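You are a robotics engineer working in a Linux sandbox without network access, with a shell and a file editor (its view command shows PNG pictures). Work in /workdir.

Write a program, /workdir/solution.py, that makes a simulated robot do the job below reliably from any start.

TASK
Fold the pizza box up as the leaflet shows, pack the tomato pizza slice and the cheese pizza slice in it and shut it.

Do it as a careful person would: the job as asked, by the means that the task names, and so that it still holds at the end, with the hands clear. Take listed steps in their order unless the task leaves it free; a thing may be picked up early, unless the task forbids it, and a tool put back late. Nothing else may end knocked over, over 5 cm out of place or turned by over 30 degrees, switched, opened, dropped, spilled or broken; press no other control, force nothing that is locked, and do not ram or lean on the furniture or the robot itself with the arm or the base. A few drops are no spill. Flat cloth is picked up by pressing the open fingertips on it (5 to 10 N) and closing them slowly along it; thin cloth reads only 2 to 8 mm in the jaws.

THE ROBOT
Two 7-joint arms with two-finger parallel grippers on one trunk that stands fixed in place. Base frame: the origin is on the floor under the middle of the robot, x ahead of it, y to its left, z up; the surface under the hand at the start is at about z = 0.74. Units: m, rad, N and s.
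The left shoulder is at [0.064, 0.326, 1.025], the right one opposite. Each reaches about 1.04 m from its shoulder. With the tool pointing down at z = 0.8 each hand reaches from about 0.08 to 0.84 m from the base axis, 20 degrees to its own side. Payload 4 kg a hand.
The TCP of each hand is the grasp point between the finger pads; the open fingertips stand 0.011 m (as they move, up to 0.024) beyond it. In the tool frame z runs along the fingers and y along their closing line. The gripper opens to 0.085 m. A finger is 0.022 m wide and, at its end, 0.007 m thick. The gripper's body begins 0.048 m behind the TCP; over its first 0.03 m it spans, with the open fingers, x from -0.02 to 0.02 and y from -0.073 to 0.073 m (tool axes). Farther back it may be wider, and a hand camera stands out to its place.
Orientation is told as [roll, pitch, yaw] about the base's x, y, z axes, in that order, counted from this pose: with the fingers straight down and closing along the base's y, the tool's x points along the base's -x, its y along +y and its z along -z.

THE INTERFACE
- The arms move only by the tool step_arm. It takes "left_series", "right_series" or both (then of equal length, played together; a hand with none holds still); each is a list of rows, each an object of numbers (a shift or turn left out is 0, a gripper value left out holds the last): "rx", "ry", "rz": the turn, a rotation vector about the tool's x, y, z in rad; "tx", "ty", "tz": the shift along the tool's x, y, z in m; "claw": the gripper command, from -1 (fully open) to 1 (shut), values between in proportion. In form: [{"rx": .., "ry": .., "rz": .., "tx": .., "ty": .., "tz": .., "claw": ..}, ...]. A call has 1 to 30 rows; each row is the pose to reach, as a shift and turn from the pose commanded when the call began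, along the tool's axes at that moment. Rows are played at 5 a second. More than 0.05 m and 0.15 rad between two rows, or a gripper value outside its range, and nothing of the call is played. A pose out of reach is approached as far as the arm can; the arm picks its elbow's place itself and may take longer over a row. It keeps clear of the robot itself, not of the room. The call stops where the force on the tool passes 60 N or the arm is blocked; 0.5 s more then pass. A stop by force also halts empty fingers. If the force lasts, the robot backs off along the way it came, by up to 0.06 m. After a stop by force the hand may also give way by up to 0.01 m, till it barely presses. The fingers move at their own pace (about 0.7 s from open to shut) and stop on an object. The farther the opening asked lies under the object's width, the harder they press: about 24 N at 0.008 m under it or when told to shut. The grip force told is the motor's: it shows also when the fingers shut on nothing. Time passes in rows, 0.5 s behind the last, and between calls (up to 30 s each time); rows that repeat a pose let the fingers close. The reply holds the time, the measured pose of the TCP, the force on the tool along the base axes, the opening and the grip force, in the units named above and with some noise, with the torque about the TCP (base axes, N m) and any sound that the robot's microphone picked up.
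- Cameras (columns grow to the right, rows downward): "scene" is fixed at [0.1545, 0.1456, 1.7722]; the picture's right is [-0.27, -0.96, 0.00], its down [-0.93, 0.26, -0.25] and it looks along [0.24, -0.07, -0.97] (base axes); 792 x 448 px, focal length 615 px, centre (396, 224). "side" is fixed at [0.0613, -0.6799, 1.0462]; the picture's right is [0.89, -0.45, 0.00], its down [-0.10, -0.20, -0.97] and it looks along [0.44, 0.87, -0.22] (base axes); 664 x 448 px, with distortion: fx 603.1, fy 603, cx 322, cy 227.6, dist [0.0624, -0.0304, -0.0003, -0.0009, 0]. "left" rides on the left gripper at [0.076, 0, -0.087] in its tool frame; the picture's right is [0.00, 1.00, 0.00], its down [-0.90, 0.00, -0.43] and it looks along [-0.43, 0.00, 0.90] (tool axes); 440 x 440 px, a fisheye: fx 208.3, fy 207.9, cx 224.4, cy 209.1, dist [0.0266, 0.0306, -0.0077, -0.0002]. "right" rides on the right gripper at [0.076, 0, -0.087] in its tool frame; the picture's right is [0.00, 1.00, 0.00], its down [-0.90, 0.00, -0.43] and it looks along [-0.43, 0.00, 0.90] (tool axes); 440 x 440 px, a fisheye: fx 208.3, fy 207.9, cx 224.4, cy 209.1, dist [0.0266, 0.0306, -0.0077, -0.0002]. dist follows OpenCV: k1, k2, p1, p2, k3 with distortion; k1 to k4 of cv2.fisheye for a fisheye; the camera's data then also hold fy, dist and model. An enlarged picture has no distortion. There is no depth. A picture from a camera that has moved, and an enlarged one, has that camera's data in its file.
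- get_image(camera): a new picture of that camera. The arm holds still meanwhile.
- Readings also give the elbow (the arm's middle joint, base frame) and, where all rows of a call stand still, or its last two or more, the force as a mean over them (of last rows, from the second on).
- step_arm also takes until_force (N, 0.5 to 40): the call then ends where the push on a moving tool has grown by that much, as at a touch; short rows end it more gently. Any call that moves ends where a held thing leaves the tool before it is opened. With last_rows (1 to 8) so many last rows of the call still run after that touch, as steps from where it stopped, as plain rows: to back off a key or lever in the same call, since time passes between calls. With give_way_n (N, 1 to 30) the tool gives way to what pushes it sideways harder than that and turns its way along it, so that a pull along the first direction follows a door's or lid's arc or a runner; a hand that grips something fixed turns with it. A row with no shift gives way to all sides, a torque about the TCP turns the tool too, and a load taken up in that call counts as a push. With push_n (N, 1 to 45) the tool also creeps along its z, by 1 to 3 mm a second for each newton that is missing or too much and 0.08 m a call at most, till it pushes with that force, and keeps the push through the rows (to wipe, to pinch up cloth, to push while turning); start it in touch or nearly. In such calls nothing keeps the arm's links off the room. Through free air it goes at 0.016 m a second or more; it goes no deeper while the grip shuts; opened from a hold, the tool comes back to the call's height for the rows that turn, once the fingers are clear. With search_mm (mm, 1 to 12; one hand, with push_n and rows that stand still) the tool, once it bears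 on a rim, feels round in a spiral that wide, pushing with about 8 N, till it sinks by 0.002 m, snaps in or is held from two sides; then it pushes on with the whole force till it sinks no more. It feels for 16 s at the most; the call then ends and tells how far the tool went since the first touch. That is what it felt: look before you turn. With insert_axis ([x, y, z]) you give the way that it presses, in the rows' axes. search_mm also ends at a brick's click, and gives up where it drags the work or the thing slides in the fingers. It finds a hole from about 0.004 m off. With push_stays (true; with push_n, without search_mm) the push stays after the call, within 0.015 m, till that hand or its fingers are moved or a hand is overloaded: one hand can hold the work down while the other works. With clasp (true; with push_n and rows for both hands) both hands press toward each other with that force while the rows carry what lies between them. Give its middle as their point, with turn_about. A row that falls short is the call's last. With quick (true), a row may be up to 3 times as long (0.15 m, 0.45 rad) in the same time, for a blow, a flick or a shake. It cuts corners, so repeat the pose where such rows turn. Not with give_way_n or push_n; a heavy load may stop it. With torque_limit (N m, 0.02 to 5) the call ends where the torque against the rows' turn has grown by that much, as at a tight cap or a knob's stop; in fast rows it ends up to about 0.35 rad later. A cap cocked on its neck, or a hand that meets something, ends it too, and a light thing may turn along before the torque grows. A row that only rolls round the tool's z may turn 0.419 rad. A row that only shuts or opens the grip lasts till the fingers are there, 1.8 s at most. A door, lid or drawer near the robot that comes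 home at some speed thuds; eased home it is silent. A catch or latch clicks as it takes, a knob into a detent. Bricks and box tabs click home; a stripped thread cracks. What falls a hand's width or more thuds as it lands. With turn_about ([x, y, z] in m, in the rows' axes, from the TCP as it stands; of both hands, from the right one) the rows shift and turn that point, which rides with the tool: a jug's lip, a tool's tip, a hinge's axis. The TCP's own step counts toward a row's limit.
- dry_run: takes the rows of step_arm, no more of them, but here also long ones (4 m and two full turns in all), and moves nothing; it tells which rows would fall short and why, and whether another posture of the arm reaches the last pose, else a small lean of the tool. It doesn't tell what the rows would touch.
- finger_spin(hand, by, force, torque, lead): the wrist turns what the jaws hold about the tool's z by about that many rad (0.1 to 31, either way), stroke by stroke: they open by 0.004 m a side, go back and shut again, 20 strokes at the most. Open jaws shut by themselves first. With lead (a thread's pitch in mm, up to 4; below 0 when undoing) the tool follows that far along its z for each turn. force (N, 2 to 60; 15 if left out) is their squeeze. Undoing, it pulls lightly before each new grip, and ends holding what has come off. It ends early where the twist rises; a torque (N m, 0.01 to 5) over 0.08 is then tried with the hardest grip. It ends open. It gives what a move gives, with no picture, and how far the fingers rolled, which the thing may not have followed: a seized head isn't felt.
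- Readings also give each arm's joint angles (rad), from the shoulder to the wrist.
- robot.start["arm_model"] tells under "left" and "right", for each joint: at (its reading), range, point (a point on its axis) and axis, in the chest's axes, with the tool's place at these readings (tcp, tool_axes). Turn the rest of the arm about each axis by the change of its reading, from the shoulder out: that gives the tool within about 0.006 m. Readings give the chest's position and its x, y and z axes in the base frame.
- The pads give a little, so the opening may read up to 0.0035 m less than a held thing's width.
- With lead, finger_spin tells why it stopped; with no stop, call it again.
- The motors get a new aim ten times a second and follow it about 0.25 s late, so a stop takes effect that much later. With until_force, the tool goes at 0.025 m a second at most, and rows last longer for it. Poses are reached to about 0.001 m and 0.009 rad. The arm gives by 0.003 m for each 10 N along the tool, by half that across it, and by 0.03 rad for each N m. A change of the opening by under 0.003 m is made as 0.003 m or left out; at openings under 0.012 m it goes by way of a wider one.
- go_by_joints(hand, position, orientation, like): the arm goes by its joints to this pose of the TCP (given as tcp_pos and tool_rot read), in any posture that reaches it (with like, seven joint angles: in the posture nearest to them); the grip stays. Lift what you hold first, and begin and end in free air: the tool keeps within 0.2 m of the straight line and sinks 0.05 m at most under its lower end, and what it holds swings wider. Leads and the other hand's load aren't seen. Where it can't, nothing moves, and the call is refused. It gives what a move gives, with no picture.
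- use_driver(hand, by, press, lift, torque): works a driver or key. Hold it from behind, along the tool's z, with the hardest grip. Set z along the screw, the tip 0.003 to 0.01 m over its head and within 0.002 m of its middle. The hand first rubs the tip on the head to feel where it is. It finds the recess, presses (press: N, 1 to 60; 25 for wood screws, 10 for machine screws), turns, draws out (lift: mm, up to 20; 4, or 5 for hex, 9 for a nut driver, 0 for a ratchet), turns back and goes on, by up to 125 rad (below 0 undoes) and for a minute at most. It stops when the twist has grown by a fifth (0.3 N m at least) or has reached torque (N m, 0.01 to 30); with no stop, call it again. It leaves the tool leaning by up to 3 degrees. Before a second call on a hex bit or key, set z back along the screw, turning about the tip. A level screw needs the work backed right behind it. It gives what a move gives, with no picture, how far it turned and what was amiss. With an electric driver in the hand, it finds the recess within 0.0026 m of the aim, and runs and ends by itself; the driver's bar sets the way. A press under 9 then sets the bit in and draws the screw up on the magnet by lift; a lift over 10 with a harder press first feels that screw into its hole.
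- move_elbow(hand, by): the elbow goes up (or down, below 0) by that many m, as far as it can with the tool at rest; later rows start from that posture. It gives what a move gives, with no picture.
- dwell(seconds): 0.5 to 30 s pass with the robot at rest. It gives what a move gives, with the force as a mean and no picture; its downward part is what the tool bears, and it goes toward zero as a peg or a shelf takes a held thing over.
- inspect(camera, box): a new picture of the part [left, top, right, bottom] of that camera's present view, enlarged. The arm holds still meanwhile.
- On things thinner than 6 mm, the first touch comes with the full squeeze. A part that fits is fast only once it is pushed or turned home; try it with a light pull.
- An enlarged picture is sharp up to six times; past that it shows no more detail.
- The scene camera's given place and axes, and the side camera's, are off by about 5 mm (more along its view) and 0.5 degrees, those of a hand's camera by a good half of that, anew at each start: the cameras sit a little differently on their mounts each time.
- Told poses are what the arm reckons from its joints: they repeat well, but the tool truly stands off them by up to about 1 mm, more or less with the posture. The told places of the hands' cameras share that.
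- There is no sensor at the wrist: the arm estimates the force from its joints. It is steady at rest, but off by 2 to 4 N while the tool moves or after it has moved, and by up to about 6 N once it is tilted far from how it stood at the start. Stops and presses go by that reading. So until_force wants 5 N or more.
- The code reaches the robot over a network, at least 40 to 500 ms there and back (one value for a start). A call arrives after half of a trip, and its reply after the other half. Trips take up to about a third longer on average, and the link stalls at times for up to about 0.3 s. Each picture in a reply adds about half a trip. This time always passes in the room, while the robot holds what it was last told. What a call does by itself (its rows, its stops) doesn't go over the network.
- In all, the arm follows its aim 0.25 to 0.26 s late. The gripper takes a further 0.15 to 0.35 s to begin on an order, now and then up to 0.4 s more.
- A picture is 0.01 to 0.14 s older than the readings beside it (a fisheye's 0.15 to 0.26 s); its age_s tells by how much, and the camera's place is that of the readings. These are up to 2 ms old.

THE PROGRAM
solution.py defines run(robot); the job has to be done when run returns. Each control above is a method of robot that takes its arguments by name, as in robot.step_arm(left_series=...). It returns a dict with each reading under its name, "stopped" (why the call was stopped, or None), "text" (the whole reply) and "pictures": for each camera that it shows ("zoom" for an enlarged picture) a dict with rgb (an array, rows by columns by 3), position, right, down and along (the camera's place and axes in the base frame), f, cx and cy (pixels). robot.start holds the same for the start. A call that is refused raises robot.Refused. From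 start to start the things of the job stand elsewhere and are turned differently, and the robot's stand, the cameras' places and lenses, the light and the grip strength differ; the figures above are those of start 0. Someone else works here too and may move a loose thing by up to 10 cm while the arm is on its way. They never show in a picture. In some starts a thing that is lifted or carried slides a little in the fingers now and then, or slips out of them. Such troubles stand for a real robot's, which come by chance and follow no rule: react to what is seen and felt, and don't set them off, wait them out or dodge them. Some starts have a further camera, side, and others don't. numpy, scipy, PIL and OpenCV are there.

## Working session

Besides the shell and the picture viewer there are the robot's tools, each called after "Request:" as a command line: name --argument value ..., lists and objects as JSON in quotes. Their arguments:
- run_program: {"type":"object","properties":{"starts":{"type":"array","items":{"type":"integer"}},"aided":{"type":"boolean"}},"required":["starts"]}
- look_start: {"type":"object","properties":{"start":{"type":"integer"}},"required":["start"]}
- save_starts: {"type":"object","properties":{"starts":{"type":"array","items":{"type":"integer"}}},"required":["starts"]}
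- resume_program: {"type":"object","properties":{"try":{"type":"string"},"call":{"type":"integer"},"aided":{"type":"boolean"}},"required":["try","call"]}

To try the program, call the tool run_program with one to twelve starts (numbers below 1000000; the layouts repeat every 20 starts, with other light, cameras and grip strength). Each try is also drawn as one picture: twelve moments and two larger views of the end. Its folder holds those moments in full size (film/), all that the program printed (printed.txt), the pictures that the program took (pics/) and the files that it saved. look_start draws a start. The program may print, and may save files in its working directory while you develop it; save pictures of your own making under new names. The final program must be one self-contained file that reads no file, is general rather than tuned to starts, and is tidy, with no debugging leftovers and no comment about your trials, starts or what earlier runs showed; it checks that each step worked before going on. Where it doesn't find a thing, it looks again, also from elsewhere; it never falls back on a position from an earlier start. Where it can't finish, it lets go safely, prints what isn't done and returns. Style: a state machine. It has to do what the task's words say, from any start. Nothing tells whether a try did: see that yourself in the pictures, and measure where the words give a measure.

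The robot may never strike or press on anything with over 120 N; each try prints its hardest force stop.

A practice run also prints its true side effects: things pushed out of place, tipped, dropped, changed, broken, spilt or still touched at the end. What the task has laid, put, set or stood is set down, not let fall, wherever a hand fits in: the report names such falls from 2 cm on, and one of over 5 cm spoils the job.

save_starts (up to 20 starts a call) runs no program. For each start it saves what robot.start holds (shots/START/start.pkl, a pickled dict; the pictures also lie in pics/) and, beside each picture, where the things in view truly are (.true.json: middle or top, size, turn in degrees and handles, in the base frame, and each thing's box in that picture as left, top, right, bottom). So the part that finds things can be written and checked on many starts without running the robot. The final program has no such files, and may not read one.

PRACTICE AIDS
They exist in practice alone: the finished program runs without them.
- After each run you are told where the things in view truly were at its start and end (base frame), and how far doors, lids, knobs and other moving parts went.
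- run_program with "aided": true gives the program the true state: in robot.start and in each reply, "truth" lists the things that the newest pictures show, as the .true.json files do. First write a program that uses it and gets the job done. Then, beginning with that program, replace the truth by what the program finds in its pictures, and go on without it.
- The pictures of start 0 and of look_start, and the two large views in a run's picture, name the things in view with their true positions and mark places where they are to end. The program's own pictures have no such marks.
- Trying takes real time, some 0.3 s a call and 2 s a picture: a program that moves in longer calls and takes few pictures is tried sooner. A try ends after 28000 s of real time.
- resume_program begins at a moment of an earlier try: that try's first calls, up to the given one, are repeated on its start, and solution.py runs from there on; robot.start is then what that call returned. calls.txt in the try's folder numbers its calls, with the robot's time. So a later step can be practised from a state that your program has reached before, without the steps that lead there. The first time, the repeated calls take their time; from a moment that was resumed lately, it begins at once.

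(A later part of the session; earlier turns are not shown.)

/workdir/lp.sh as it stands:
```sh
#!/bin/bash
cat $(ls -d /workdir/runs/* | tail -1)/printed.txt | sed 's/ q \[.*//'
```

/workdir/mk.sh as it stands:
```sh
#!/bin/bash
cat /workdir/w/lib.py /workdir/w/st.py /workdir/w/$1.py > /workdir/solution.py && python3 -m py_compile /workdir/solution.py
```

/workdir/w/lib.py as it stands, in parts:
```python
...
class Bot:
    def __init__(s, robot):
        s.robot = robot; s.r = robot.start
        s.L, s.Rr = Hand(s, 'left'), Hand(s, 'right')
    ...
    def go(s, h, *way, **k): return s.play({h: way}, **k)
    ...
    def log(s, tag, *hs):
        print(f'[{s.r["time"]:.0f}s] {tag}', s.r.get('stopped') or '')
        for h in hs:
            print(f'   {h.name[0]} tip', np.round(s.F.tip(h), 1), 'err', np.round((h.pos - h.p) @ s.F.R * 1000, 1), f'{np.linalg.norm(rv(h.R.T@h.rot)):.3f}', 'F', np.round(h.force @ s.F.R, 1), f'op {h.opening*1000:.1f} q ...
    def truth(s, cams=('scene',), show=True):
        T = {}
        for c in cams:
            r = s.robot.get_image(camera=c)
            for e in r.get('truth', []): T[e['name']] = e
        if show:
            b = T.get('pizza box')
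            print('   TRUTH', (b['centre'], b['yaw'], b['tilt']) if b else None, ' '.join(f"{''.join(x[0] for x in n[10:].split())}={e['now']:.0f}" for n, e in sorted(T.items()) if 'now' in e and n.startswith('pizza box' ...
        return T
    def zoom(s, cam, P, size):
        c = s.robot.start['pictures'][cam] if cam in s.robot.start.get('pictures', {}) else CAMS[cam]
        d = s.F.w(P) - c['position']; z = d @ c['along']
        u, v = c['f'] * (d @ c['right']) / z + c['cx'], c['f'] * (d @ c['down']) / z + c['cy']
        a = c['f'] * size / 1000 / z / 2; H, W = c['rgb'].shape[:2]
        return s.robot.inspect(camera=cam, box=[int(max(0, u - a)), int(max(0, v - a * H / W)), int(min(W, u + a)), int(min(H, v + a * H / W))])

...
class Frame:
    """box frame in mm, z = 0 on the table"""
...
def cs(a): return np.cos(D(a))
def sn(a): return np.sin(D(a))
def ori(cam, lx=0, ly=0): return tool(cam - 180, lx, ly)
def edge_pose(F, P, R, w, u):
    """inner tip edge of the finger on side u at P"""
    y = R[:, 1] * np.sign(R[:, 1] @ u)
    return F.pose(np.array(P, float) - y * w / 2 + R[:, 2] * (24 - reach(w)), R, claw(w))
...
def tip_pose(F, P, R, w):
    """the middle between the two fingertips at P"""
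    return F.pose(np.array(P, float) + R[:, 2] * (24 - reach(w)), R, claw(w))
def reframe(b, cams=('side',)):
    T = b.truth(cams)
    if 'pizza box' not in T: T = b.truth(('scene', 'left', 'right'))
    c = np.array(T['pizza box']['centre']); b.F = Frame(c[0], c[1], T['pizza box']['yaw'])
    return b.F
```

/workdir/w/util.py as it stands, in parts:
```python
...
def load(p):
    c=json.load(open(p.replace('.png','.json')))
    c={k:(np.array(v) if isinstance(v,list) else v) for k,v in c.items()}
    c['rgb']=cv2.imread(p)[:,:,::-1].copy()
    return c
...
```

```bash
cd /workdir && cat w/mont.py; cat w/util.py; cat w/lay.py; python3 -c "
import json
d=json.load(open('start0/pics/000_scene.true.json')) if __import__('os').path.exists('start0/pics/000_scene.true.json') else None
print(d)
"; ls start0/pics shots/0 shots/0/pics
```

```text
import sys,glob,cv2,numpy as np,os
# usage: mont.py run pattern cols width [first last]
run=sorted(glob.glob('/workdir/runs/*'))[-1] if sys.argv[1]=='-' else glob.glob(f'/workdir/runs/{sys.argv[1]}*')[0]
f=sorted(x for p in sys.argv[2].split(',') for x in glob.glob(f'{run}/pics/*{p}*.png'))
cols=int(sys.argv[3]);W=int(sys.argv[4])
if len(sys.argv)>5: f=eval('f['+sys.argv[5]+']')
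ims=[]
for x in f:
    i=cv2.imread(x); i=cv2.resize(i,(W,int(i.shape[0]*W/i.shape[1])),interpolation=cv2.INTER_AREA)
    cv2.putText(i,os.path.basename(x)[:-4],(3,14),0,.5,(0,255,0),1); ims.append(i)
rows=[]
for k in range(0,len(ims),cols):
    g=ims[k:k+cols];H=max(i.shape[0] for i in g)
    r=np.zeros((H,W*cols,3),np.uint8)
    for j,i in enumerate(g): r[:i.shape[0],j*W:(j+1)*W]=i
    rows.append(r)
cv2.imwrite('/workdir/w/a.png',np.vstack(rows)); print(run,len(f))
import json,numpy as np,cv2
def load(p):
    c=json.load(open(p.replace('.png','.json')))
    c={k:(np.array(v) if isinstance(v,list) else v) for k,v in c.items()}
    c['rgb']=cv2.imread(p)[:,:,::-1].copy()
    return c
def project(c,P):
    d=np.asarray(P,float)-c['position']
    x,y,z=d@c['right'],d@c['down'],d@c['along']
    z=np.maximum(z,1e-6)
    a,b=x/z,y/z
    m=c.get('model')
    if m=='fisheye':
        r=np.hypot(a,b)+1e-12;t=np.arctan(r);k=c['dist']
        s=t*(1+k[0]*t**2+k[1]*t**4+k[2]*t**6+k[3]*t**8)/r
        a,b=a*s,b*s
    elif m=='radial':
        k=c['dist'];r2=a*a+b*b;s=1+k[0]*r2+k[1]*r2**2+k[4]*r2**3
        a,b=a*s+2*k[2]*a*b+k[3]*(r2+2*a*a),b*s+k[2]*(r2+2*b*b)+2*k[3]*a*b
    return np.stack([c['f']*a+c['cx'],c.get('fy',c['f'])*b+c['cy']],-1)
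def rect(c,o,yaw,xr,yr,res,z=0.743):
    # rows: x from xr[1] down to xr[0]; cols: y from yr[1] down
    X,Y=np.meshgrid(np.arange(xr[1],xr[0],-res),np.arange(yr[1],yr[0],-res),indexing='ij')
    cs,sn=np.cos(yaw),np.sin(yaw)
    P=np.stack([o[0]+cs*X-sn*Y,o[1]+sn*X+cs*Y,X*0+z],-1)
    uv=project(c,P).astype(np.float32)
    return cv2.remap(c['rgb'],uv[...,0],uv[...,1],cv2.INTER_CUBIC)
import json,numpy as np
def things(s):
    names={}
    for c in ['scene','left','right','side']:
        try: d=json.load(open(f'/workdir/shots/{s}/pics/000_{c}.true.json'))
        except FileNotFoundError: continue
        for e in d['things']: names[e['name']]=e
    return names
def pose(names):
    b=names['pizza box']; c=np.array(b['centre']); a=np.radians(b['yaw'])
    far=[names[n] for n in ('pizza box lid flap','pizza box lid') if n in names]
    if far:
        v=np.array(far[0]['centre'])-c; a=np.arctan2(v[1],v[0])-np.pi/2
    return c[0],c[1],np.degrees(a)
if __name__=='__main__':
  for s in range(20):
    n=things(s); x,y,yaw=pose(n); a=np.radians(yaw)
    R=np.array([[np.cos(a),-np.sin(a)],[np.sin(a),np.cos(a)]])
    B=lambda p:np.round((np.array(p[:2])-[x,y])@R*1000).astype(int)
    W=lambda P:np.round(R@P/1000+[x,y],2)
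    bd=n['pizza board']; ba=np.radians(bd['yaw']-yaw); Rb=np.array([[np.cos(ba),-np.sin(ba)],[np.sin(ba),np.cos(ba)]])
    cor=np.array([[1,1],[1,-1],[-1,1],[-1,-1]])*np.array(bd['size'][:2])*500@Rb.T+B(bd['centre'])
    lf=n.get('leaflet')
    oth={k:B(e['centre']).tolist() for k,e in n.items() if 'pizza' not in k and 'centre' in e and k not in('leaflet','yellow sign','pane holder') and np.linalg.norm(B(e['centre'])-[0,100])<450}
    print(s,f'{x:.3f} {y:.3f} {yaw:5.1f}','nb',W([-128,115]),'nw',W([-130,230]),'board',B(bd['centre']),f"{(bd['yaw']-yaw+90)%180-90:.0f}",'maxY',cor[:,1].max().round(),'leaf',lf and (B(lf['centre']).tolist(),round(lf['yaw']-yaw)),oth)
None
shots/0:
pics
start.pkl

shots/0/pics:
000_left.json
000_left.png
000_left.true.json
000_right.json
000_right.png
000_right.true.json
000_scene.json
000_scene.png
000_scene.true.json
000_side.json
000_side.png
000_side.true.json

start0/pics:
000_left.json
000_left.png
000_right.json
000_right.png
000_scene.json
000_scene.png
000_side.json
000_side.png
```

View /workdir/start0/pics/000_scene.png

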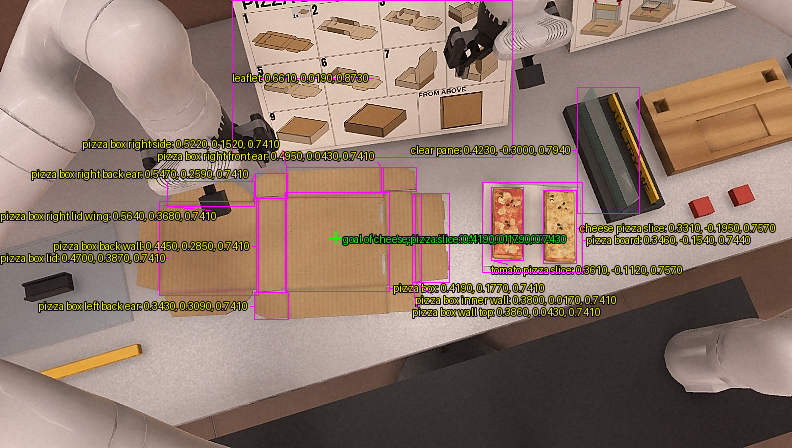

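View /workdir/runs/024_start1/pics/196_zoom.png

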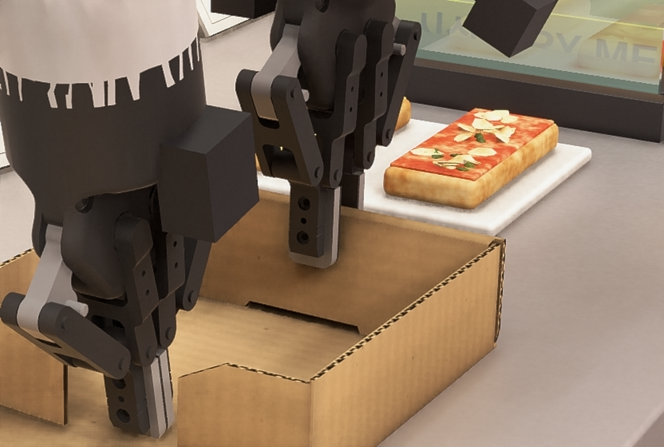

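```bash
cd /workdir && cat > w/e8.py <<'EOF'
def run(robot):
    b = Bot(robot); L, R = b.L, b.Rr
    F = b.F = Frame(0.412, 0.18, -1)
    L.p, L.R, L.claw = tip_pose(F, [0, 68, 3 - 17], ori(0, 0, 12), 0)
    F = reframe(b)
    h = R; Rr = ori(180)
    B = lambda y, z, w: edge_pose(F, [0, y, z], Rr, w, Y)
    b.go(h, B(-136, 110, 50), B(-136, 70, 50), v=.02)
    b.go(h, B(-106, 70, 50), B(-81.5, 67, 50), B(-64.5, 60, 50), B(-58.5, 50, 45), v=.004); b.log('roll', h); b.truth(('side',))
    for a in (20, 35, 50, 62, 74):
        y = -80 + 22 * cs(a) + 1.5 * sn(a); z = 51.5 - 22 * sn(a) + 1.5 * cs(a)
        b.go(h, B(y, z, y + 87.5), v=.004, hold=2); b.log(f'roll {a} {y:.1f} {z:.1f}', h); b.truth(('side',))
    b.go(h, tip_pose(F, [0, -83.2, 29.5], Rr, 0), hold=4); b.log('shut', h); b.truth(('side',))
    b.zoom('side', [0, -86, 40], 200)
    for z in (26, 22, 18):
        b.go(h, tip_pose(F, [0, -83.2, z], Rr, 0), v=.002, hold=1); b.log(f'drag {z}', h); b.truth(('side',))
        print(b.r['text'][-300:])
    b.go(h, tip_pose(F, [0, -83.2, 22], Rr, 30), hold=4); b.go(h, tip_pose(F, [0, -83.2, 90], Rr, 30)); b.truth(('side',)); b.zoom('side', [0, -86, 40], 200)
EOF
./mk.sh e8
```

```text
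(no output)
```

Request:
resume_program --try "024_start1" --call 143 --aided true

```text
start 1: the program crashed; ended at 307 s after 16 calls; force stops 0; side effects: carry is still touched; carry front is still touched; carry inner is still touched; picture: runs/025_start1/film.png
truly, at the start (base frame, m): pizza box middle [0.409, 0.178, 0.741], turned 0.0 degrees; tomato pizza slice middle [0.425, -0.104, 0.757], turned 1.0 degrees; pizza box inside top [0.409, 0.18, 0.743], turned 0.0 degrees; cheese pizza slice middle [0.513, -0.103, 0.757], turned 1.0 degrees; clear pane middle [0.473, -0.25, 0.794], turned 0.0 degrees; pizza box right side middle [0.515, 0.177, 0.741], turned to 0.0 degrees (shut 90.0, open 0.0); pizza box right back ear middle [0.516, 0.288, 0.741], turned to 0.0 degrees (shut 90.0, open 0.0); pizza box back wall middle [0.41, 0.289, 0.741], turned to -0.0 degrees (shut 90.0, open 0.0); pizza box right front ear middle [0.514, 0.065, 0.741], turned to -0.0 degrees (shut 90.0, open 0.0); pizza board middle [0.469, -0.103, 0.744], turned -89.0 degrees; pizza box front wall middle [0.408, 0.068, 0.741], turned to -0.0 degrees (shut 90.0, open 0.0); yellow sign middle [0.473, -0.31, 0.765], turned 0.0 degrees; pane holder middle [0.473, -0.28, 0.752], turned 0.0 degrees; leaflet middle [0.783, 0.156, 0.873], turned -104.0 degrees; pizza box wall top middle [0.408, 0.04, 0.741], turned to 0.0 degrees (shut 90.0, open 0.0); pizza box right lid wing middle [0.507, 0.397, 0.741], turned to 0.0 degrees (shut 90.0, open 0.0)
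truly, at the end (base frame, m): pizza box middle [0.414, 0.18, 0.741], turned -1.0 degrees; tomato pizza slice middle [0.425, -0.104, 0.757], turned 1.0 degrees; pizza box inside top [0.414, 0.181, 0.743], turned -1.0 degrees; cheese pizza slice middle [0.513, -0.103, 0.757], turned 1.0 degrees; pizza box wall top middle [0.412, 0.096, 0.789], turned to 97.3 degrees (shut 90.0, open 0.0); pizza box inner wall middle [0.412, 0.109, 0.767], turned to 60.3 degrees (shut 90.0, open 0.0); pizza box front wall middle [0.412, 0.093, 0.766], turned to 89.6 degrees (shut 90.0, open 0.0); pizza box back wall middle [0.416, 0.29, 0.742], turned to 0.5 degrees (shut 90.0, open 0.0); pizza box left back ear middle [0.361, 0.265, 0.765], turned to 87.7 degrees (shut 90.0, open 0.0); pizza box right back ear middle [0.47, 0.263, 0.765], turned to 87.0 degrees (shut 90.0, open 0.0); pizza box left front ear middle [0.36, 0.097, 0.765], turned to 89.6 degrees (shut 90.0, open 0.0); pizza box right front ear middle [0.464, 0.095, 0.765], turned to 89.6 degrees (shut 90.0, open 0.0); pizza box right side middle [0.495, 0.178, 0.766], turned to 90.1 degrees (shut 90.0, open 0.0); pizza box left side middle [0.332, 0.181, 0.766], turned to 90.2 degrees (shut 90.0, open 0.0); pizza box lid middle [0.418, 0.396, 0.742], turned to -0.5 degrees (shut 90.0, open 0.0); pizza box right lid wing middle [0.513, 0.397, 0.742], turned to 0.0 degrees (shut 90.0, open 0.0)
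truly, parts that move: pizza box right side turns from 90 (shut) to 0 (open) degrees: 0 at the start, 0 to 91.9 on the way, 90.1 at the end; pizza box right back ear turns from 90 (shut) to 0 (open) degrees: 0 at the start, -22.9 to 146.5 on the way, 87 at the end; pizza box back wall turns from 90 (shut) to 0 (open) degrees: -0 at the start, -0 to 0.5 on the way, 0.5 at the end; pizza box right front ear turns from 90 (shut) to 0 (open) degrees: -0 at the start, -0 to 97 on the way, 89.6 at the end; pizza box front wall turns from 90 (shut) to 0 (open) degrees: -0 at the start, -0.2 to 90.9 on the way, 89.6 at the end; pizza box wall top turns from 90 (shut) to 0 (open) degrees: 0 at the start, -0.3 to 97.6 on the way, 97.3 at the end; pizza box right lid wing turns from 90 (shut) to 0 (open) degrees: 0 at the start, 0 to 0 on the way, 0 at the end; pizza box left side turns from 90 (shut) to 0 (open) degrees: 88.7 at the start, 87.1 to 91.5 on the way, 90.2 at the end
   TRUTH ([0.413, 0.18, 0.741], -1.0, 0) fw=52 iw=19 lbe=88 lfe=87 ls=87 rbe=87 rfe=87 rs=88 wt=38
[296s] roll 
   r tip [  0.2 -81.1  48.8] err [ 0.2 -0.1  1.1] 0.003 F [ 2.2 -1.2  4.8] op 46.0 q [ 0.5  0.9 -0.6  1.4 -2.6 -1.  -1.3]
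   TRUTH ([0.413, 0.18, 0.741], -1.0, 0) fw=90 iw=30 lbe=88 lfe=92 ls=88 rbe=87 rfe=90 rs=88 wt=64
[298s] roll 20 -58.8 45.4 
   r tip [  0.1 -74.1  47.2] err [ 0.2 -0.9  2. ] 0.006 F [ 0.1 -2.6  5.2] op 28.0 q [ 0.6  0.9 -0.6  1.4 -2.6 -1.  -1.3]
   TRUTH ([0.413, 0.18, 0.741], -1.0, 0) fw=91 iw=33 lbe=88 lfe=92 ls=88 rbe=87 rfe=91 rs=88 wt=71
[300s] roll 35 -61.1 40.1 
   r tip [  0.  -74.8  47. ] err [ 0.  -0.4  7. ] 0.007 F [-1.5 -4.2 12.6] op 25.6 q [ 0.6  0.9 -0.6  1.4 -2.6 -1.  -1.3]
   TRUTH ([0.413, 0.18, 0.741], -1.0, 0) fw=91 iw=33 lbe=88 lfe=92 ls=88 rbe=87 rfe=91 rs=88 wt=73
[301s] roll 50 -64.7 35.6 
   r tip [  0.3 -76.4  39.1] err [ 0.3 -0.2  3.4] 0.003 F [ 0.8 -1.6  7.4] op 23.2 q [ 0.6  0.9 -0.6  1.4 -2.5 -1.  -1.3]
   TRUTH ([0.414, 0.18, 0.741], -1.0, 0) fw=90 iw=35 lbe=88 lfe=92 ls=89 rbe=87 rfe=91 rs=89 wt=91
[302s] roll 62 -68.3 32.8 
   r tip [  0.2 -77.9  36.9] err [0.2 0.  3.8] 0.003 F [ 1.4 -0.5  9.5] op 20.0 q [ 0.6  0.9 -0.6  1.4 -2.5 -1.  -1.3]
   TRUTH ([0.414, 0.18, 0.741], -1.0, 0) fw=90 iw=39 lbe=88 lfe=91 ls=90 rbe=87 rfe=91 rs=90 wt=97
[305s] roll 74 -72.5 30.8 
   r tip [  0.2 -79.7  34.8] err [0.3 0.3 3.7] 0.003 F [ 0.7 -0.5 10. ] op 16.8 q [ 0.6  0.9 -0.6  1.4 -2.5 -1.  -1.3]
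   TRUTH ([0.414, 0.18, 0.741], -1.0, 0) fw=90 iw=53 lbe=88 lfe=90 ls=90 rbe=87 rfe=90 rs=90 wt=98
[306s] shut 
   r tip [  0.1 -81.1  34.5] err [0.1 2.  5.2] 0.005 F [0.1 1.8 8.4] op 15.2 q [ 0.5  0.9 -0.6  1.4 -2.5 -1.  -1.3]
   TRUTH ([0.414, 0.18, 0.741], -1.0, 0) fw=90 iw=60 lbe=88 lfe=90 ls=90 rbe=87 rfe=90 rs=90 wt=97
Traceback (most recent call last):
  File "solution.py", line 273, in run
    b.zoom('side', [0, -86, 40], 200)
    ~~~~~~^^^^^^^^^^^^^^^^^^^^^^^^^^^
  File "solution.py", line 133, in zoom
    c = s.robot.start['pictures'][cam] if cam in s.robot.start.get('pictures', {}) else CAMS[cam]
                                                                                        ^^^^
NameError: name 'CAMS' is not defined
```

```bash
cd /workdir && grep -v '^$' runs/019*/printed.txt | sed 's/ q \[.*//' | tail -60; ls runs
```

```text
   EXTRA {"right joints allow a turn about the tool's z of": [2.094, -4.712]}
[306s] raise 112 
   r tip [ -0.6 -33.5  74.9] err [-0.6 -1.6  0.7] 0.009 F [ 1.7 -2.   1.6] op 50.8
   l tip [-0.  68.4  2.4] err [-0.1  0.6 16.5] 0.009 F [-6.4  6.6 39.2] op 0.0
   TRUTH ([0.412, 0.181, 0.741], 0.0, 0) fw=94 iw=35 lbe=94 lfe=111 ls=79 rbe=92 rfe=114 rs=80 wt=12
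   EXTRA {"right joints allow a turn about the tool's z of": [2.094, -4.712]}
   TRUTH ([0.412, 0.181, 0.741], -1.0, 0) fw=54 iw=19 lbe=94 lfe=95 ls=79 rbe=92 rfe=95 rs=80 wt=1
   EXTRA {"right joints allow a turn about the tool's z of": [2.094, -4.712]}
   EXTRA {"right joints allow a turn about the tool's z of": [2.094, -4.712]}
[324s] roll 42 73 
   r tip [  -0.6 -153.6   70.4] err [-0.5 -0.1  0.5] 0.004 F [1.3 0.3 0.5] op 50.4
   TRUTH ([0.413, 0.18, 0.741], -1.0, 0) fw=65 iw=19 lbe=94 lfe=95 ls=79 rbe=92 rfe=95 rs=80 wt=2
   EXTRA {"right joints allow a turn about the tool's z of": [2.094, -4.712]}
[327s] roll 10 78 
   r tip [  -1.3 -122.    75.2] err [-1.2 -0.5  0.3] 0.004 F [ 1.4 -0.3  0.8] op 50.4
   TRUTH ([0.413, 0.18, 0.741], -1.0, 0) fw=85 iw=20 lbe=94 lfe=95 ls=79 rbe=92 rfe=95 rs=80 wt=2
   EXTRA {"right joints allow a turn about the tool's z of": [2.094, -4.712]}
[330s] roll -20 77 
   r tip [ -0.9 -91.6  74.1] err [-0.9 -0.1  0.2] 0.003 F [ 2.3 -1.6  0.9] op 50.8
   TRUTH ([0.413, 0.18, 0.741], -1.0, 0) fw=93 iw=32 lbe=94 lfe=107 ls=79 rbe=92 rfe=108 rs=79 wt=10
   EXTRA {"right joints allow a turn about the tool's z of": [2.094, -4.712]}
[333s] roll -27 58 
   r tip [ -0.4 -80.6  59.2] err [-0.4  1.2  3.5] 0.007 F [0.8 1.2 5.9] op 45.2
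   TRUTH ([0.413, 0.18, 0.741], -1.0, 0) fw=93 iw=60 lbe=94 lfe=106 ls=79 rbe=92 rfe=108 rs=79 wt=15
   EXTRA {"right joints allow a turn about the tool's z of": [2.094, -4.712]}
[335s] roll -24 42 
   r tip [ -0.4 -75.1  51.3] err [-0.6  6.8 10.8] 0.025 F [ 0.5  5.3 13.6] op 41.6
   TRUTH ([0.413, 0.18, 0.741], -1.0, 0) fw=92 iw=78 lbe=94 lfe=102 ls=79 rbe=92 rfe=99 rs=79 wt=14
   EXTRA {"right joints allow a turn about the tool's z of": [2.094, -4.712]}
[336s] roll -24 42 
   r tip [ -0.3 -72.9  52.7] err [-0.4  2.4 10.8] 0.009 F [-0.1 -0.4 15.4] op 27.2
   TRUTH ([0.413, 0.18, 0.741], -1.0, 0) fw=92 iw=84 lbe=94 lfe=102 ls=81 rbe=92 rfe=98 rs=80 wt=12
   EXTRA {"right joints allow a turn about the tool's z of": [2.094, -4.712]}
[339s] roll -19.5 31 
   r tip [ -0.  -72.6  45.5] err [-0.1  4.6 14.3] 0.013 F [-1.1 -0.8 21.7] op 34.4
   TRUTH ([0.413, 0.18, 0.741], -1.0, 0) fw=91 iw=112 lbe=94 lfe=94 ls=85 rbe=92 rfe=92 rs=83 wt=6
   EXTRA {"right joints allow a turn about the tool's z of": [2.094, -4.712]}
[341s] roll -13 22 
   r tip [  0.7 -79.5  39.6] err [ 0.5  1.3 17.3] 0.014 F [-1.2 -6.7 26.8] op 17.6
   TRUTH ([0.413, 0.18, 0.741], -1.0, 0) fw=91 iw=118 lbe=94 lfe=91 ls=85 rbe=92 rfe=91 rs=85 wt=24
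   EXTRA {"right joints allow a turn about the tool's z of": [2.094, -4.712]}
[342s] roll -8 20 
   r tip [  0.8 -80.5  36. ] err [ 0.6  2.3 15.8] 0.012 F [-0.4 -4.4 24.6] op 15.6
   TRUTH ([0.413, 0.18, 0.741], -1.0, 0) fw=90 iw=124 lbe=94 lfe=90 ls=86 rbe=92 rfe=90 rs=86 wt=31
   EXTRA {"right joints allow a turn about the tool's z of": [2.094, -4.712]}
[-0.6, -6.46, 20.81]
right_ft_torque: [-0.48, 0.22, 0.05]
right_opening: 0.0092
right_gripper_force: 42.3
right_joint angles: [0.552, 0.944, -0.635, 1.41, -2.52, -0.993, -1.34]
right_elbow: [0.3522, -0.158, 1.2749]
right joints allow a turn about the tool's z of: [2.094, -4.712]
chest position: [-0.0009, -0.0003, 1.0248]
chest axes: [[1.0, 0.0, 0.0009], [0.0, 1.0, 0.0005], [-0.0009, -0.0005, 1.0]]
   TRUTH ([0.413, 0.18, 0.741], -1.0, 0) fw=91 iw=124 lbe=94 lfe=90 ls=87 rbe=92 rfe=90 rs=87 wt=54
   EXTRA {"right joints allow a turn about the tool's z of": [2.094, -4.712]}
   EXTRA {"right joints allow a turn about the tool's z of": [2.094, -4.712]}
   TRUTH ([0.413, 0.18, 0.741], -1.0, 0) bw=1 fw=54 iw=71 lbe=94 lfe=89 ls=82 l=-1 rbe=92 rfe=89 rs=82 wt=25
   EXTRA {"left joints allow a turn about the tool's z of": [1.222, -5.934]}
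   TRUTH ([0.412, 0.181, 0.741], 0.0, 0) fw=54 iw=71 lbe=94 lfe=89 ls=82 rbe=92 rfe=89 rs=82 wt=25
002_start0
003_start1
004_start1
005_start1
006_start1
007_start1
008_start1
009_start1
010_start1
011_start1
012_start1
013_start1
014_start1
015_start1
016_start1
017_start1
018_start1
019_start1
020_start1
021_start1
022_start1
023_start1
024_start1
025_start1
```

```bash
cd /workdir && python3 - <<'EOF'
import pickle
s=pickle.load(open('shots/1/start.pkl','rb'))
c=s['pictures']['side']
print({k:(v if k!='rgb' else v.shape) for k,v in c.items()})
EOF
python3 - <<'EOF'
import re
p='/workdir/w/lib.py'
t=open(p).read()
t=t.replace("c = s.robot.start['pictures'][cam] if cam in s.robot.start.get('pictures', {}) else CAMS[cam]","c = s.cams[cam]")
t=t.replace("            r = s.robot.get_image(camera=c)\n","            r = s.robot.get_image(camera=c); s.cams.update(r['pictures'])\n")
t=t.replace("s.robot = robot; s.r = robot.start","s.robot = robot; s.r = robot.start; s.cams = dict(robot.start.get('pictures', {}))")
open(p,'w').write(t)
EOF
cat > w/e9.py <<'EOF'
def run(robot):
    b = Bot(robot); L, R = b.L, b.Rr
    F = b.F = Frame(0.412, 0.18, -1)
    L.p, L.R, L.claw = tip_pose(F, [0, 68, 3 - 17], ori(0, 0, 12), 0)
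    F = reframe(b)
    h = R; Rr = ori(180)
    B = lambda y, z, w: edge_pose(F, [0, y, z], Rr, w, Y)
    b.go(h, B(-150, 110, 50), B(-150, 73, 50), v=.02)
    for y, z, w in ((-128, 73, 50), (-96, 78, 50), (-76, 78, 50), (-62, 70, 50), (-56, 58, 45), (-56, 46, 40), (-59, 40, 29), (-65, 33, 23), (-72, 30, 15.5)):
        b.go(h, B(y, z, w), v=.004, hold=2); b.log(f'roll {y} {z}', h); b.truth(('side',))
    b.go(h, tip_pose(F, [0, -83.2, 29.5], Rr, 0), hold=4); b.log('shut', h); b.truth(('side',))
    b.zoom('side', [0, -86, 40], 200)
    for z in (24, 18, 12):
        b.go(h, tip_pose(F, [0, -83.2, z], Rr, 0), v=.002, hold=1); b.log(f'drag {z}', h); b.truth(('side',))
    b.go(h, tip_pose(F, [0, -83.2, 22], Rr, 30), hold=4); b.go(h, tip_pose(F, [0, -83.2, 90], Rr, 30)); b.truth(('side',)); b.zoom('side', [0, -86, 40], 200)
EOF
./mk.sh e9
```

```text
{'position': array([0.0276, 0.8869, 1.1002]), 'right': array([-0.8537, -0.5208,  0.    ]), 'down': array([-0.1678,  0.275 , -0.9467]), 'along': array([ 0.4931, -0.8081, -0.3222]), 'f': 537.4, 'cx': 322.0, 'cy': 227.6, 'fy': 537.3, 'dist': array([ 0.0624, -0.0304, -0.0003, -0.0009,  0.    ]), 'model': 'radial', 'age_s': 0.087, 'rgb': (448, 664, 3)}
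```

Request:
resume_program --try "024_start1" --call 124 --aided true

```text
start 1: the program ran to its end; ended at 293 s after 33 calls; force stops 0; side effects: carry is still touched; picture: runs/026_start1/film.png
truly, at the start (base frame, m): pizza box middle [0.409, 0.178, 0.741], turned 0.0 degrees; tomato pizza slice middle [0.425, -0.104, 0.757], turned 1.0 degrees; pizza box inside top [0.409, 0.18, 0.743], turned 0.0 degrees; cheese pizza slice middle [0.513, -0.103, 0.757], turned 1.0 degrees; clear pane middle [0.473, -0.25, 0.794], turned 0.0 degrees; pizza box right side middle [0.515, 0.177, 0.741], turned to 0.0 degrees (shut 90.0, open 0.0); pizza box right back ear middle [0.516, 0.288, 0.741], turned to 0.0 degrees (shut 90.0, open 0.0); pizza box back wall middle [0.41, 0.289, 0.741], turned to -0.0 degrees (shut 90.0, open 0.0); pizza box right front ear middle [0.514, 0.065, 0.741], turned to -0.0 degrees (shut 90.0, open 0.0); pizza board middle [0.469, -0.103, 0.744], turned -89.0 degrees; pizza box front wall middle [0.408, 0.068, 0.741], turned to -0.0 degrees (shut 90.0, open 0.0); yellow sign middle [0.473, -0.31, 0.765], turned 0.0 degrees; pane holder middle [0.473, -0.28, 0.752], turned 0.0 degrees; leaflet middle [0.783, 0.156, 0.873], turned -104.0 degrees; pizza box wall top middle [0.408, 0.04, 0.741], turned to 0.0 degrees (shut 90.0, open 0.0); pizza box right lid wing middle [0.507, 0.397, 0.741], turned to 0.0 degrees (shut 90.0, open 0.0)
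truly, at the end (base frame, m): pizza box middle [0.413, 0.179, 0.741], turned -1.0 degrees; tomato pizza slice middle [0.425, -0.104, 0.757], turned 1.0 degrees; pizza box inside top [0.413, 0.181, 0.743], turned -1.0 degrees; cheese pizza slice middle [0.513, -0.103, 0.757], turned 1.0 degrees; pizza box back wall middle [0.415, 0.29, 0.742], turned to 0.5 degrees (shut 90.0, open 0.0); pizza box right back ear middle [0.47, 0.263, 0.766], turned to 87.0 degrees (shut 90.0, open 0.0); pizza box left back ear middle [0.359, 0.265, 0.767], turned to 87.7 degrees (shut 90.0, open 0.0); pizza box inner wall middle [0.411, 0.036, 0.794], turned to 18.8 degrees (shut 90.0, open 0.0); pizza box wall top middle [0.411, 0.052, 0.772], turned to 1.1 degrees (shut 90.0, open 0.0); pizza box front wall middle [0.412, 0.073, 0.756], turned to 36.6 degrees (shut 90.0, open 0.0); pizza box left front ear middle [0.359, 0.096, 0.767], turned to 86.9 degrees (shut 90.0, open 0.0); pizza box right front ear middle [0.465, 0.094, 0.766], turned to 86.7 degrees (shut 90.0, open 0.0); pizza box right side middle [0.495, 0.178, 0.766], turned to 88.8 degrees (shut 90.0, open 0.0); pizza box left side middle [0.331, 0.181, 0.766], turned to 87.4 degrees (shut 90.0, open 0.0); pizza box lid middle [0.417, 0.396, 0.742], turned to -0.5 degrees (shut 90.0, open 0.0); pizza box right lid wing middle [0.513, 0.397, 0.742], turned to 0.0 degrees (shut 90.0, open 0.0)
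truly, parts that move: pizza box right side turns from 90 (shut) to 0 (open) degrees: 0 at the start, 0 to 91.9 on the way, 88.8 at the end; pizza box right back ear turns from 90 (shut) to 0 (open) degrees: 0 at the start, -22.9 to 146.5 on the way, 87 at the end; pizza box back wall turns from 90 (shut) to 0 (open) degrees: -0 at the start, -0 to 0.5 on the way, 0.5 at the end; pizza box right front ear turns from 90 (shut) to 0 (open) degrees: -0 at the start, -0 to 89.4 on the way, 86.7 at the end; pizza box front wall turns from 90 (shut) to 0 (open) degrees: -0 at the start, -0.2 to 87.9 on the way, 36.6 at the end; pizza box wall top turns from 90 (shut) to 0 (open) degrees: 0 at the start, -0.3 to 14.2 on the way, 1.1 at the end; pizza box right lid wing turns from 90 (shut) to 0 (open) degrees: 0 at the start, 0 to 0 on the way, 0 at the end; pizza box left side turns from 90 (shut) to 0 (open) degrees: 88.7 at the start, 87.4 to 91.5 on the way, 87.4 at the end
, 0) fw=37 iw=19 lbe=88 lfe=87 ls=87 rbe=87 rfe=87 rs=89 wt=1
[273s] roll -62 70 
   r tip [ -0.3 -86.3  67.3] err [-0.3  0.7  0.4] 0.000 F [1.6 0.  1.1] op 50.4 q [ 0.5  0.9 -0.7  1.4 -2.6 -1.1 -1.3]
   TRUTH ([0.413, 0.18, 0.741], -1.0, 0) fw=37 iw=19 lbe=88 lfe=87 ls=87 rbe=87 rfe=87 rs=89 wt=1
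[275s] roll -56 58 
   r tip [  0.4 -77.9  56.1] err [0.4 0.6 0.4] 0.002 F [0.5 0.7 0.3] op 45.6 q [ 0.5  0.9 -0.7  1.4 -2.5 -1.  -1.3]
   TRUTH ([0.413, 0.18, 0.741], -1.0, 0) fw=37 iw=19 lbe=88 lfe=87 ls=87 rbe=87 rfe=87 rs=89 wt=1
[277s] roll -56 46 
   r tip [  0.3 -75.1  44.9] err [0.2 0.9 0.4] 0.002 F [0.6 1.2 0.8] op 40.4 q [ 0.6  0.9 -0.6  1.4 -2.5 -1.  -1.3]
   TRUTH ([0.413, 0.18, 0.741], -1.0, 0) fw=37 iw=19 lbe=88 lfe=87 ls=87 rbe=87 rfe=87 rs=89 wt=1
[279s] roll -59 40 
   r tip [  0.3 -72.9  40.1] err [0.5 0.6 0.3] 0.007 F [0.5 0.4 1.2] op 29.6 q [ 0.6  0.9 -0.6  1.4 -2.5 -1.  -1.3]
   TRUTH ([0.413, 0.18, 0.741], -1.0, 0) fw=37 iw=19 lbe=88 lfe=87 ls=87 rbe=87 rfe=87 rs=89 wt=1
[280s] roll -65 33 
   r tip [ -0.1 -76.2  33.5] err [0.  0.3 0.4] 0.005 F [1.5 1.2 1.1] op 23.6 q [ 0.6  1.  -0.6  1.4 -2.5 -1.  -1.3]
   TRUTH ([0.413, 0.18, 0.741], -1.0, 0) fw=37 iw=19 lbe=88 lfe=87 ls=87 rbe=87 rfe=87 rs=89 wt=1
[282s] roll -72 30 
   r tip [ -0.2 -79.4  30.7] err [-0.1  0.3  0.4] 0.005 F [1.6 1.3 0.1] op 15.6 q [ 0.6  0.9 -0.6  1.4 -2.6 -1.  -1.3]
   TRUTH ([0.413, 0.18, 0.741], -1.0, 0) fw=37 iw=19 lbe=88 lfe=87 ls=87 rbe=87 rfe=87 rs=89 wt=1
[284s] shut 
   r tip [ -0.4 -82.5  29.6] err [-0.3  0.7  0.3] 0.005 F [1.6 2.  0.2] op 0.0 q [ 0.6  0.9 -0.6  1.4 -2.6 -1.  -1.3]
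   TRUTH ([0.413, 0.18, 0.741], -1.0, 0) fw=37 iw=19 lbe=88 lfe=87 ls=87 rbe=87 rfe=87 rs=89 wt=1
[286s] drag 24 
   r tip [ -0.3 -82.9  24.5] err [-0.2  0.3  0.7] 0.005 F [ 1.6  1.2 -0.3] op 0.0 q [ 0.6  0.9 -0.6  1.4 -2.5 -1.  -1.3]
   TRUTH ([0.413, 0.18, 0.741], -1.0, 0) fw=37 iw=19 lbe=88 lfe=87 ls=87 rbe=87 rfe=87 rs=89 wt=1
[287s] drag 18 
   r tip [ -0.2 -83.1  18.4] err [-0.   0.1  0.6] 0.005 F [0.6 0.6 1.3] op 0.0 q [ 0.6  1.  -0.6  1.4 -2.5 -1.  -1.3]
   TRUTH ([0.413, 0.18, 0.741], -1.0, 0) fw=37 iw=19 lbe=88 lfe=87 ls=87 rbe=87 rfe=87 rs=89 wt=1
[289s] drag 12 
   r tip [ -0.6 -82.9  11.7] err [-0.5  0.3 -0.1] 0.005 F [0.7 1.  0.1] op 0.0 q [ 0.6  1.  -0.6  1.4 -2.5 -0.9 -1.3]
   TRUTH ([0.413, 0.179, 0.741], -1.0, 0) fw=37 iw=19 lbe=88 lfe=87 ls=87 rbe=87 rfe=87 rs=89 wt=1
   TRUTH ([0.413, 0.179, 0.741], -1.0, 0) fw=37 iw=19 lbe=88 lfe=87 ls=87 rbe=87 rfe=87 rs=89 wt=1
```

```bash
cd /workdir && sed -i 's/B(-150, 110, 50), B(-150, 73, 50)/B(-150, 110, 50), B(-178, 110, 50), B(-178, 68, 50)/; s/((-128, 73, 50),/((-150, 68, 50), (-128, 73, 50),/' w/e9.py && ./mk.sh e9
```

```text
(no output)
```

Request:
resume_program --try "024_start1" --call 122 --aided true

```text
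start 1: the program ran to its end; ended at 299 s after 37 calls; force stops 0; side effects: carry is still touched; picture: runs/027_start1/film.png
truly, at the start (base frame, m): pizza box middle [0.409, 0.178, 0.741], turned 0.0 degrees; tomato pizza slice middle [0.425, -0.104, 0.757], turned 1.0 degrees; pizza box inside top [0.409, 0.18, 0.743], turned 0.0 degrees; cheese pizza slice middle [0.513, -0.103, 0.757], turned 1.0 degrees; clear pane middle [0.473, -0.25, 0.794], turned 0.0 degrees; pizza box right side middle [0.515, 0.177, 0.741], turned to 0.0 degrees (shut 90.0, open 0.0); pizza box right back ear middle [0.516, 0.288, 0.741], turned to 0.0 degrees (shut 90.0, open 0.0); pizza box back wall middle [0.41, 0.289, 0.741], turned to -0.0 degrees (shut 90.0, open 0.0); pizza box right front ear middle [0.514, 0.065, 0.741], turned to -0.0 degrees (shut 90.0, open 0.0); pizza board middle [0.469, -0.103, 0.744], turned -89.0 degrees; pizza box front wall middle [0.408, 0.068, 0.741], turned to -0.0 degrees (shut 90.0, open 0.0); yellow sign middle [0.473, -0.31, 0.765], turned 0.0 degrees; pane holder middle [0.473, -0.28, 0.752], turned 0.0 degrees; leaflet middle [0.783, 0.156, 0.873], turned -104.0 degrees; pizza box wall top middle [0.408, 0.04, 0.741], turned to 0.0 degrees (shut 90.0, open 0.0); pizza box right lid wing middle [0.507, 0.397, 0.741], turned to 0.0 degrees (shut 90.0, open 0.0)
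truly, at the end (base frame, m): pizza box middle [0.414, 0.179, 0.741], turned -1.0 degrees; tomato pizza slice middle [0.425, -0.104, 0.757], turned 1.0 degrees; pizza box inside top [0.414, 0.181, 0.743], turned -1.0 degrees; cheese pizza slice middle [0.513, -0.103, 0.757], turned 1.0 degrees; pizza box back wall middle [0.416, 0.29, 0.742], turned to 0.7 degrees (shut 90.0, open 0.0); pizza box right back ear middle [0.47, 0.263, 0.766], turned to 87.0 degrees (shut 90.0, open 0.0); pizza box left back ear middle [0.36, 0.265, 0.766], turned to 87.6 degrees (shut 90.0, open 0.0); pizza box inner wall middle [0.412, 0.084, 0.796], turned to 76.0 degrees (shut 90.0, open 0.0); pizza box wall top middle [0.411, 0.063, 0.783], turned to 28.5 degrees (shut 90.0, open 0.0); pizza box front wall middle [0.412, 0.078, 0.761], turned to 52.3 degrees (shut 90.0, open 0.0); pizza box left front ear middle [0.359, 0.096, 0.766], turned to 87.0 degrees (shut 90.0, open 0.0); pizza box right front ear middle [0.465, 0.094, 0.766], turned to 86.9 degrees (shut 90.0, open 0.0); pizza box right side middle [0.495, 0.178, 0.766], turned to 89.4 degrees (shut 90.0, open 0.0); pizza box left side middle [0.332, 0.181, 0.766], turned to 89.0 degrees (shut 90.0, open 0.0); pizza box lid middle [0.418, 0.396, 0.742], turned to -0.7 degrees (shut 90.0, open 0.0); pizza box right lid wing middle [0.514, 0.397, 0.742], turned to 0.0 degrees (shut 90.0, open 0.0)
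truly, parts that move: pizza box right side turns from 90 (shut) to 0 (open) degrees: 0 at the start, 0 to 91.9 on the way, 89.4 at the end; pizza box right back ear turns from 90 (shut) to 0 (open) degrees: 0 at the start, -22.9 to 146.5 on the way, 87 at the end; pizza box back wall turns from 90 (shut) to 0 (open) degrees: -0 at the start, -0 to 0.7 on the way, 0.7 at the end; pizza box right front ear turns from 90 (shut) to 0 (open) degrees: -0 at the start, -0 to 90.1 on the way, 86.9 at the end; pizza box front wall turns from 90 (shut) to 0 (open) degrees: -0 at the start, -0.2 to 90.7 on the way, 52.3 at the end; pizza box wall top turns from 90 (shut) to 0 (open) degrees: 0 at the start, -0.3 to 58.4 on the way, 28.5 at the end; pizza box right lid wing turns from 90 (shut) to 0 (open) degrees: 0 at the start, 0 to 0 on the way, 0 at the end; pizza box left side turns from 90 (shut) to 0 (open) degrees: 88.7 at the start, 87.2 to 91.5 on the way, 89 at the end
  3. ] op 51.2 q [ 0.5  0.9 -0.7  1.4 -2.6 -1.  -1.3]
   TRUTH ([0.413, 0.18, 0.741], -1.0, 0) fw=90 iw=39 lbe=88 lfe=90 ls=87 rbe=87 rfe=90 rs=89 wt=14
[277s] roll -56 58 
   r tip [ -0.2 -77.6  57.3] err [-0.2  0.7  1.6] 0.009 F [1.4 0.3 6.3] op 46.8 q [ 0.5  0.9 -0.7  1.4 -2.6 -1.  -1.3]
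   TRUTH ([0.413, 0.18, 0.741], -1.0, 0) fw=90 iw=52 lbe=88 lfe=90 ls=87 rbe=87 rfe=90 rs=89 wt=16
[279s] roll -56 46 
   r tip [ -0.2 -74.7  47.9] err [-0.1  1.2  3.4] 0.008 F [1.2 0.3 7.9] op 42.8 q [ 0.6  0.9 -0.6  1.4 -2.5 -1.  -1.3]
   TRUTH ([0.413, 0.18, 0.741], -1.0, 0) fw=84 iw=74 lbe=88 lfe=89 ls=87 rbe=87 rfe=89 rs=89 wt=16
   STOP stopped in row 4 (right hand): the held thing left the tool; the commanded pose is now the measured one
[284s] roll -59 40 
   r tip [ -0.6 -73.7  40.4] err [-0.5 -0.1  0.6] 0.005 F [0.6 0.2 3.1] op 28.8 q [ 0.6  0.9 -0.6  1.4 -2.5 -1.  -1.3]
   TRUTH ([0.413, 0.18, 0.741], -1.0, 0) fw=90 iw=112 lbe=88 lfe=90 ls=87 rbe=87 rfe=90 rs=88 wt=10
[285s] roll -65 33 
   r tip [  0.  -76.3  34.3] err [0.  0.2 1.2] 0.003 F [1.5 0.2 2.9] op 24.0 q [ 0.6  0.9 -0.6  1.4 -2.5 -1.  -1.3]
   TRUTH ([0.413, 0.18, 0.741], -1.0, 0) fw=89 iw=126 lbe=88 lfe=90 ls=87 rbe=87 rfe=90 rs=88 wt=12
[287s] roll -72 30 
   r tip [  0.2 -78.9  32.9] err [0.1 0.7 2.6] 0.006 F [1.5 0.8 6.6] op 17.6 q [ 0.6  0.9 -0.6  1.4 -2.5 -1.  -1.3]
   TRUTH ([0.413, 0.18, 0.741], -1.0, 0) fw=90 iw=133 lbe=88 lfe=90 ls=88 rbe=87 rfe=90 rs=88 wt=17
[289s] shut 
   r tip [  0.3 -80.9  32.9] err [0.1 2.3 3.6] 0.007 F [1.6 3.2 5.5] op 14.0 q [ 0.6  0.9 -0.6  1.4 -2.5 -1.  -1.3]
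   TRUTH ([0.413, 0.18, 0.741], -1.0, 0) fw=90 iw=131 lbe=88 lfe=90 ls=88 rbe=87 rfe=90 rs=89 wt=29
[291s] drag 24 
   r tip [  0.2 -81.7  32.4] err [0.1 1.5 8.6] 0.005 F [-0.2 -0.8 15.6] op 12.0 q [ 0.6  0.9 -0.6  1.4 -2.5 -1.  -1.3]
   TRUTH ([0.413, 0.18, 0.741], -1.0, 0) fw=91 iw=128 lbe=88 lfe=90 ls=89 rbe=87 rfe=90 rs=89 wt=39
[293s] drag 18 
   r tip [  0.3 -83.1  30.2] err [ 0.2  0.1 12.4] 0.005 F [-2.  -4.5 22.6] op 9.2 q [ 0.5  0.9 -0.6  1.4 -2.5 -1.  -1.3]
   TRUTH ([0.413, 0.18, 0.741], -1.0, 0) fw=91 iw=124 lbe=88 lfe=90 ls=89 rbe=87 rfe=90 rs=89 wt=54
[295s] drag 12 
   r tip [  0.4 -83.4  29.6] err [ 0.4 -0.2 17.8] 0.003 F [-4.3 -8.1 32.9] op 8.8 q [ 0.5  0.9 -0.6  1.4 -2.5 -1.  -1.3]
   TRUTH ([0.413, 0.18, 0.741], -1.0, 0) fw=91 iw=121 lbe=88 lfe=90 ls=89 rbe=87 rfe=90 rs=89 wt=58
   TRUTH ([0.414, 0.179, 0.741], -1.0, 0) bw=1 fw=52 iw=76 lbe=88 lfe=87 ls=89 l=-1 rbe=87 rfe=87 rs=89 wt=28
```

```bash
cd /workdir && ./lp.sh | cut -c1-120
```

```text
   TRUTH ([0.413, 0.18, 0.741], -1.0, 0) fw=88 iw=34 lbe=88 lfe=89 ls=87 rbe=87 rfe=90 rs=89 wt=10
[265s] roll -150 68 
   r tip [  -0.7 -176.4   62.8] err [-0.7 -1.3 -2.1] 0.006 F [ 0.3 -0.8  0.6] op 50.4
   TRUTH ([0.413, 0.18, 0.741], -1.0, 0) fw=50 iw=20 lbe=88 lfe=87 ls=87 rbe=87 rfe=87 rs=89 wt=2
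[267s] roll -128 73 
   r tip [  -0.4 -154.7   68.5] err [-0.4 -1.6 -1.4] 0.006 F [2.2 1.3 1.1] op 50.4
   TRUTH ([0.413, 0.18, 0.741], -1.0, 0) fw=63 iw=21 lbe=88 lfe=87 ls=87 rbe=87 rfe=87 rs=89 wt=2
[270s] roll -96 78 
   r tip [  -0.4 -122.7   72.7] err [-0.4 -1.6 -2.2] 0.006 F [ 1.  -0.6  0.7] op 50.4
   TRUTH ([0.413, 0.18, 0.741], -1.0, 0) fw=83 iw=22 lbe=88 lfe=89 ls=87 rbe=87 rfe=89 rs=89 wt=3
[273s] roll -76 78 
   r tip [  -0.1 -102.4   73.5] err [-0.1 -1.3 -1.4] 0.007 F [ 2.2 -1.6  1. ] op 50.4
   TRUTH ([0.413, 0.18, 0.741], -1.0, 0) fw=90 iw=29 lbe=88 lfe=90 ls=87 rbe=87 rfe=90 rs=89 wt=8
[275s] roll -62 70 
   r tip [ -0.1 -88.   66.3] err [-0.1 -1.  -0.6] 0.006 F [-1.8 -1.4  3. ] op 51.2
   TRUTH ([0.413, 0.18, 0.741], -1.0, 0) fw=90 iw=39 lbe=88 lfe=90 ls=87 rbe=87 rfe=90 rs=89 wt=14
[277s] roll -56 58 
   r tip [ -0.2 -77.6  57.3] err [-0.2  0.7  1.6] 0.009 F [1.4 0.3 6.3] op 46.8
   TRUTH ([0.413, 0.18, 0.741], -1.0, 0) fw=90 iw=52 lbe=88 lfe=90 ls=87 rbe=87 rfe=90 rs=89 wt=16
[279s] roll -56 46 
   r tip [ -0.2 -74.7  47.9] err [-0.1  1.2  3.4] 0.008 F [1.2 0.3 7.9] op 42.8
   TRUTH ([0.413, 0.18, 0.741], -1.0, 0) fw=84 iw=74 lbe=88 lfe=89 ls=87 rbe=87 rfe=89 rs=89 wt=16
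   STOP stopped in row 4 (right hand): the held thing left the tool; the commanded pose is now the measured one
[284s] roll -59 40 
   r tip [ -0.6 -73.7  40.4] err [-0.5 -0.1  0.6] 0.005 F [0.6 0.2 3.1] op 28.8
   TRUTH ([0.413, 0.18, 0.741], -1.0, 0) fw=90 iw=112 lbe=88 lfe=90 ls=87 rbe=87 rfe=90 rs=88 wt=10
[285s] roll -65 33 
   r tip [  0.  -76.3  34.3] err [0.  0.2 1.2] 0.003 F [1.5 0.2 2.9] op 24.0
   TRUTH ([0.413, 0.18, 0.741], -1.0, 0) fw=89 iw=126 lbe=88 lfe=90 ls=87 rbe=87 rfe=90 rs=88 wt=12
[287s] roll -72 30 
   r tip [  0.2 -78.9  32.9] err [0.1 0.7 2.6] 0.006 F [1.5 0.8 6.6] op 17.6
   TRUTH ([0.413, 0.18, 0.741], -1.0, 0) fw=90 iw=133 lbe=88 lfe=90 ls=88 rbe=87 rfe=90 rs=88 wt=17
[289s] shut 
   r tip [  0.3 -80.9  32.9] err [0.1 2.3 3.6] 0.007 F [1.6 3.2 5.5] op 14.0
   TRUTH ([0.413, 0.18, 0.741], -1.0, 0) fw=90 iw=131 lbe=88 lfe=90 ls=88 rbe=87 rfe=90 rs=89 wt=29
[291s] drag 24 
   r tip [  0.2 -81.7  32.4] err [0.1 1.5 8.6] 0.005 F [-0.2 -0.8 15.6] op 12.0
   TRUTH ([0.413, 0.18, 0.741], -1.0, 0) fw=91 iw=128 lbe=88 lfe=90 ls=89 rbe=87 rfe=90 rs=89 wt=39
[293s] drag 18 
   r tip [  0.3 -83.1  30.2] err [ 0.2  0.1 12.4] 0.005 F [-2.  -4.5 22.6] op 9.2
   TRUTH ([0.413, 0.18, 0.741], -1.0, 0) fw=91 iw=124 lbe=88 lfe=90 ls=89 rbe=87 rfe=90 rs=89 wt=54
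[295s] drag 12 
   r tip [  0.4 -83.4  29.6] err [ 0.4 -0.2 17.8] 0.003 F [-4.3 -8.1 32.9] op 8.8
   TRUTH ([0.413, 0.18, 0.741], -1.0, 0) fw=91 iw=121 lbe=88 lfe=90 ls=89 rbe=87 rfe=90 rs=89 wt=58
   TRUTH ([0.414, 0.179, 0.741], -1.0, 0) bw=1 fw=52 iw=76 lbe=88 lfe=87 ls=89 l=-1 rbe=87 rfe=87 rs=89 wt=28
```

```bash
cd /workdir && cat > w/e8.py <<'EOF'
def run(robot):
    b = Bot(robot); L, R = b.L, b.Rr
    F = b.F = Frame(0.412, 0.18, -1)
    L.p, L.R, L.claw = tip_pose(F, [0, 68, 3 - 17], ori(0, 0, 12), 0)
    F = reframe(b)
    h = R; Rr = ori(180)
    B = lambda y, z, w=50: edge_pose(F, [0, y, z], Rr, w, Y)
    b.go(h, B(-136, 110), B(-136, 70), v=.02)
    b.go(h, B(-106, 70), B(-81.5, 67), B(-64.5, 60), v=.004); b.log('roll', h); b.truth(('side',))
    for y, z in ((-54, 48), (-52, 38), (-56, 28), (-62, 22), (-68, 21), (-73, 24), (-78, 27), (-82, 27), (-86, 27), (-86, 23), (-86, 19), (-86, 15)):
        b.go(h, B(y, z), v=.004, hold=1); b.log(f'roll {y} {z}', h); b.truth(('side',))
    b.zoom('side', [0, -86, 40], 200)
    b.go(h, B(-60, 25), v=.005); b.go(h, B(-55, 90)); b.truth(('side',)); b.zoom('side', [0, -86, 40], 200)
EOF
./mk.sh e8
```

```text
(no output)
```

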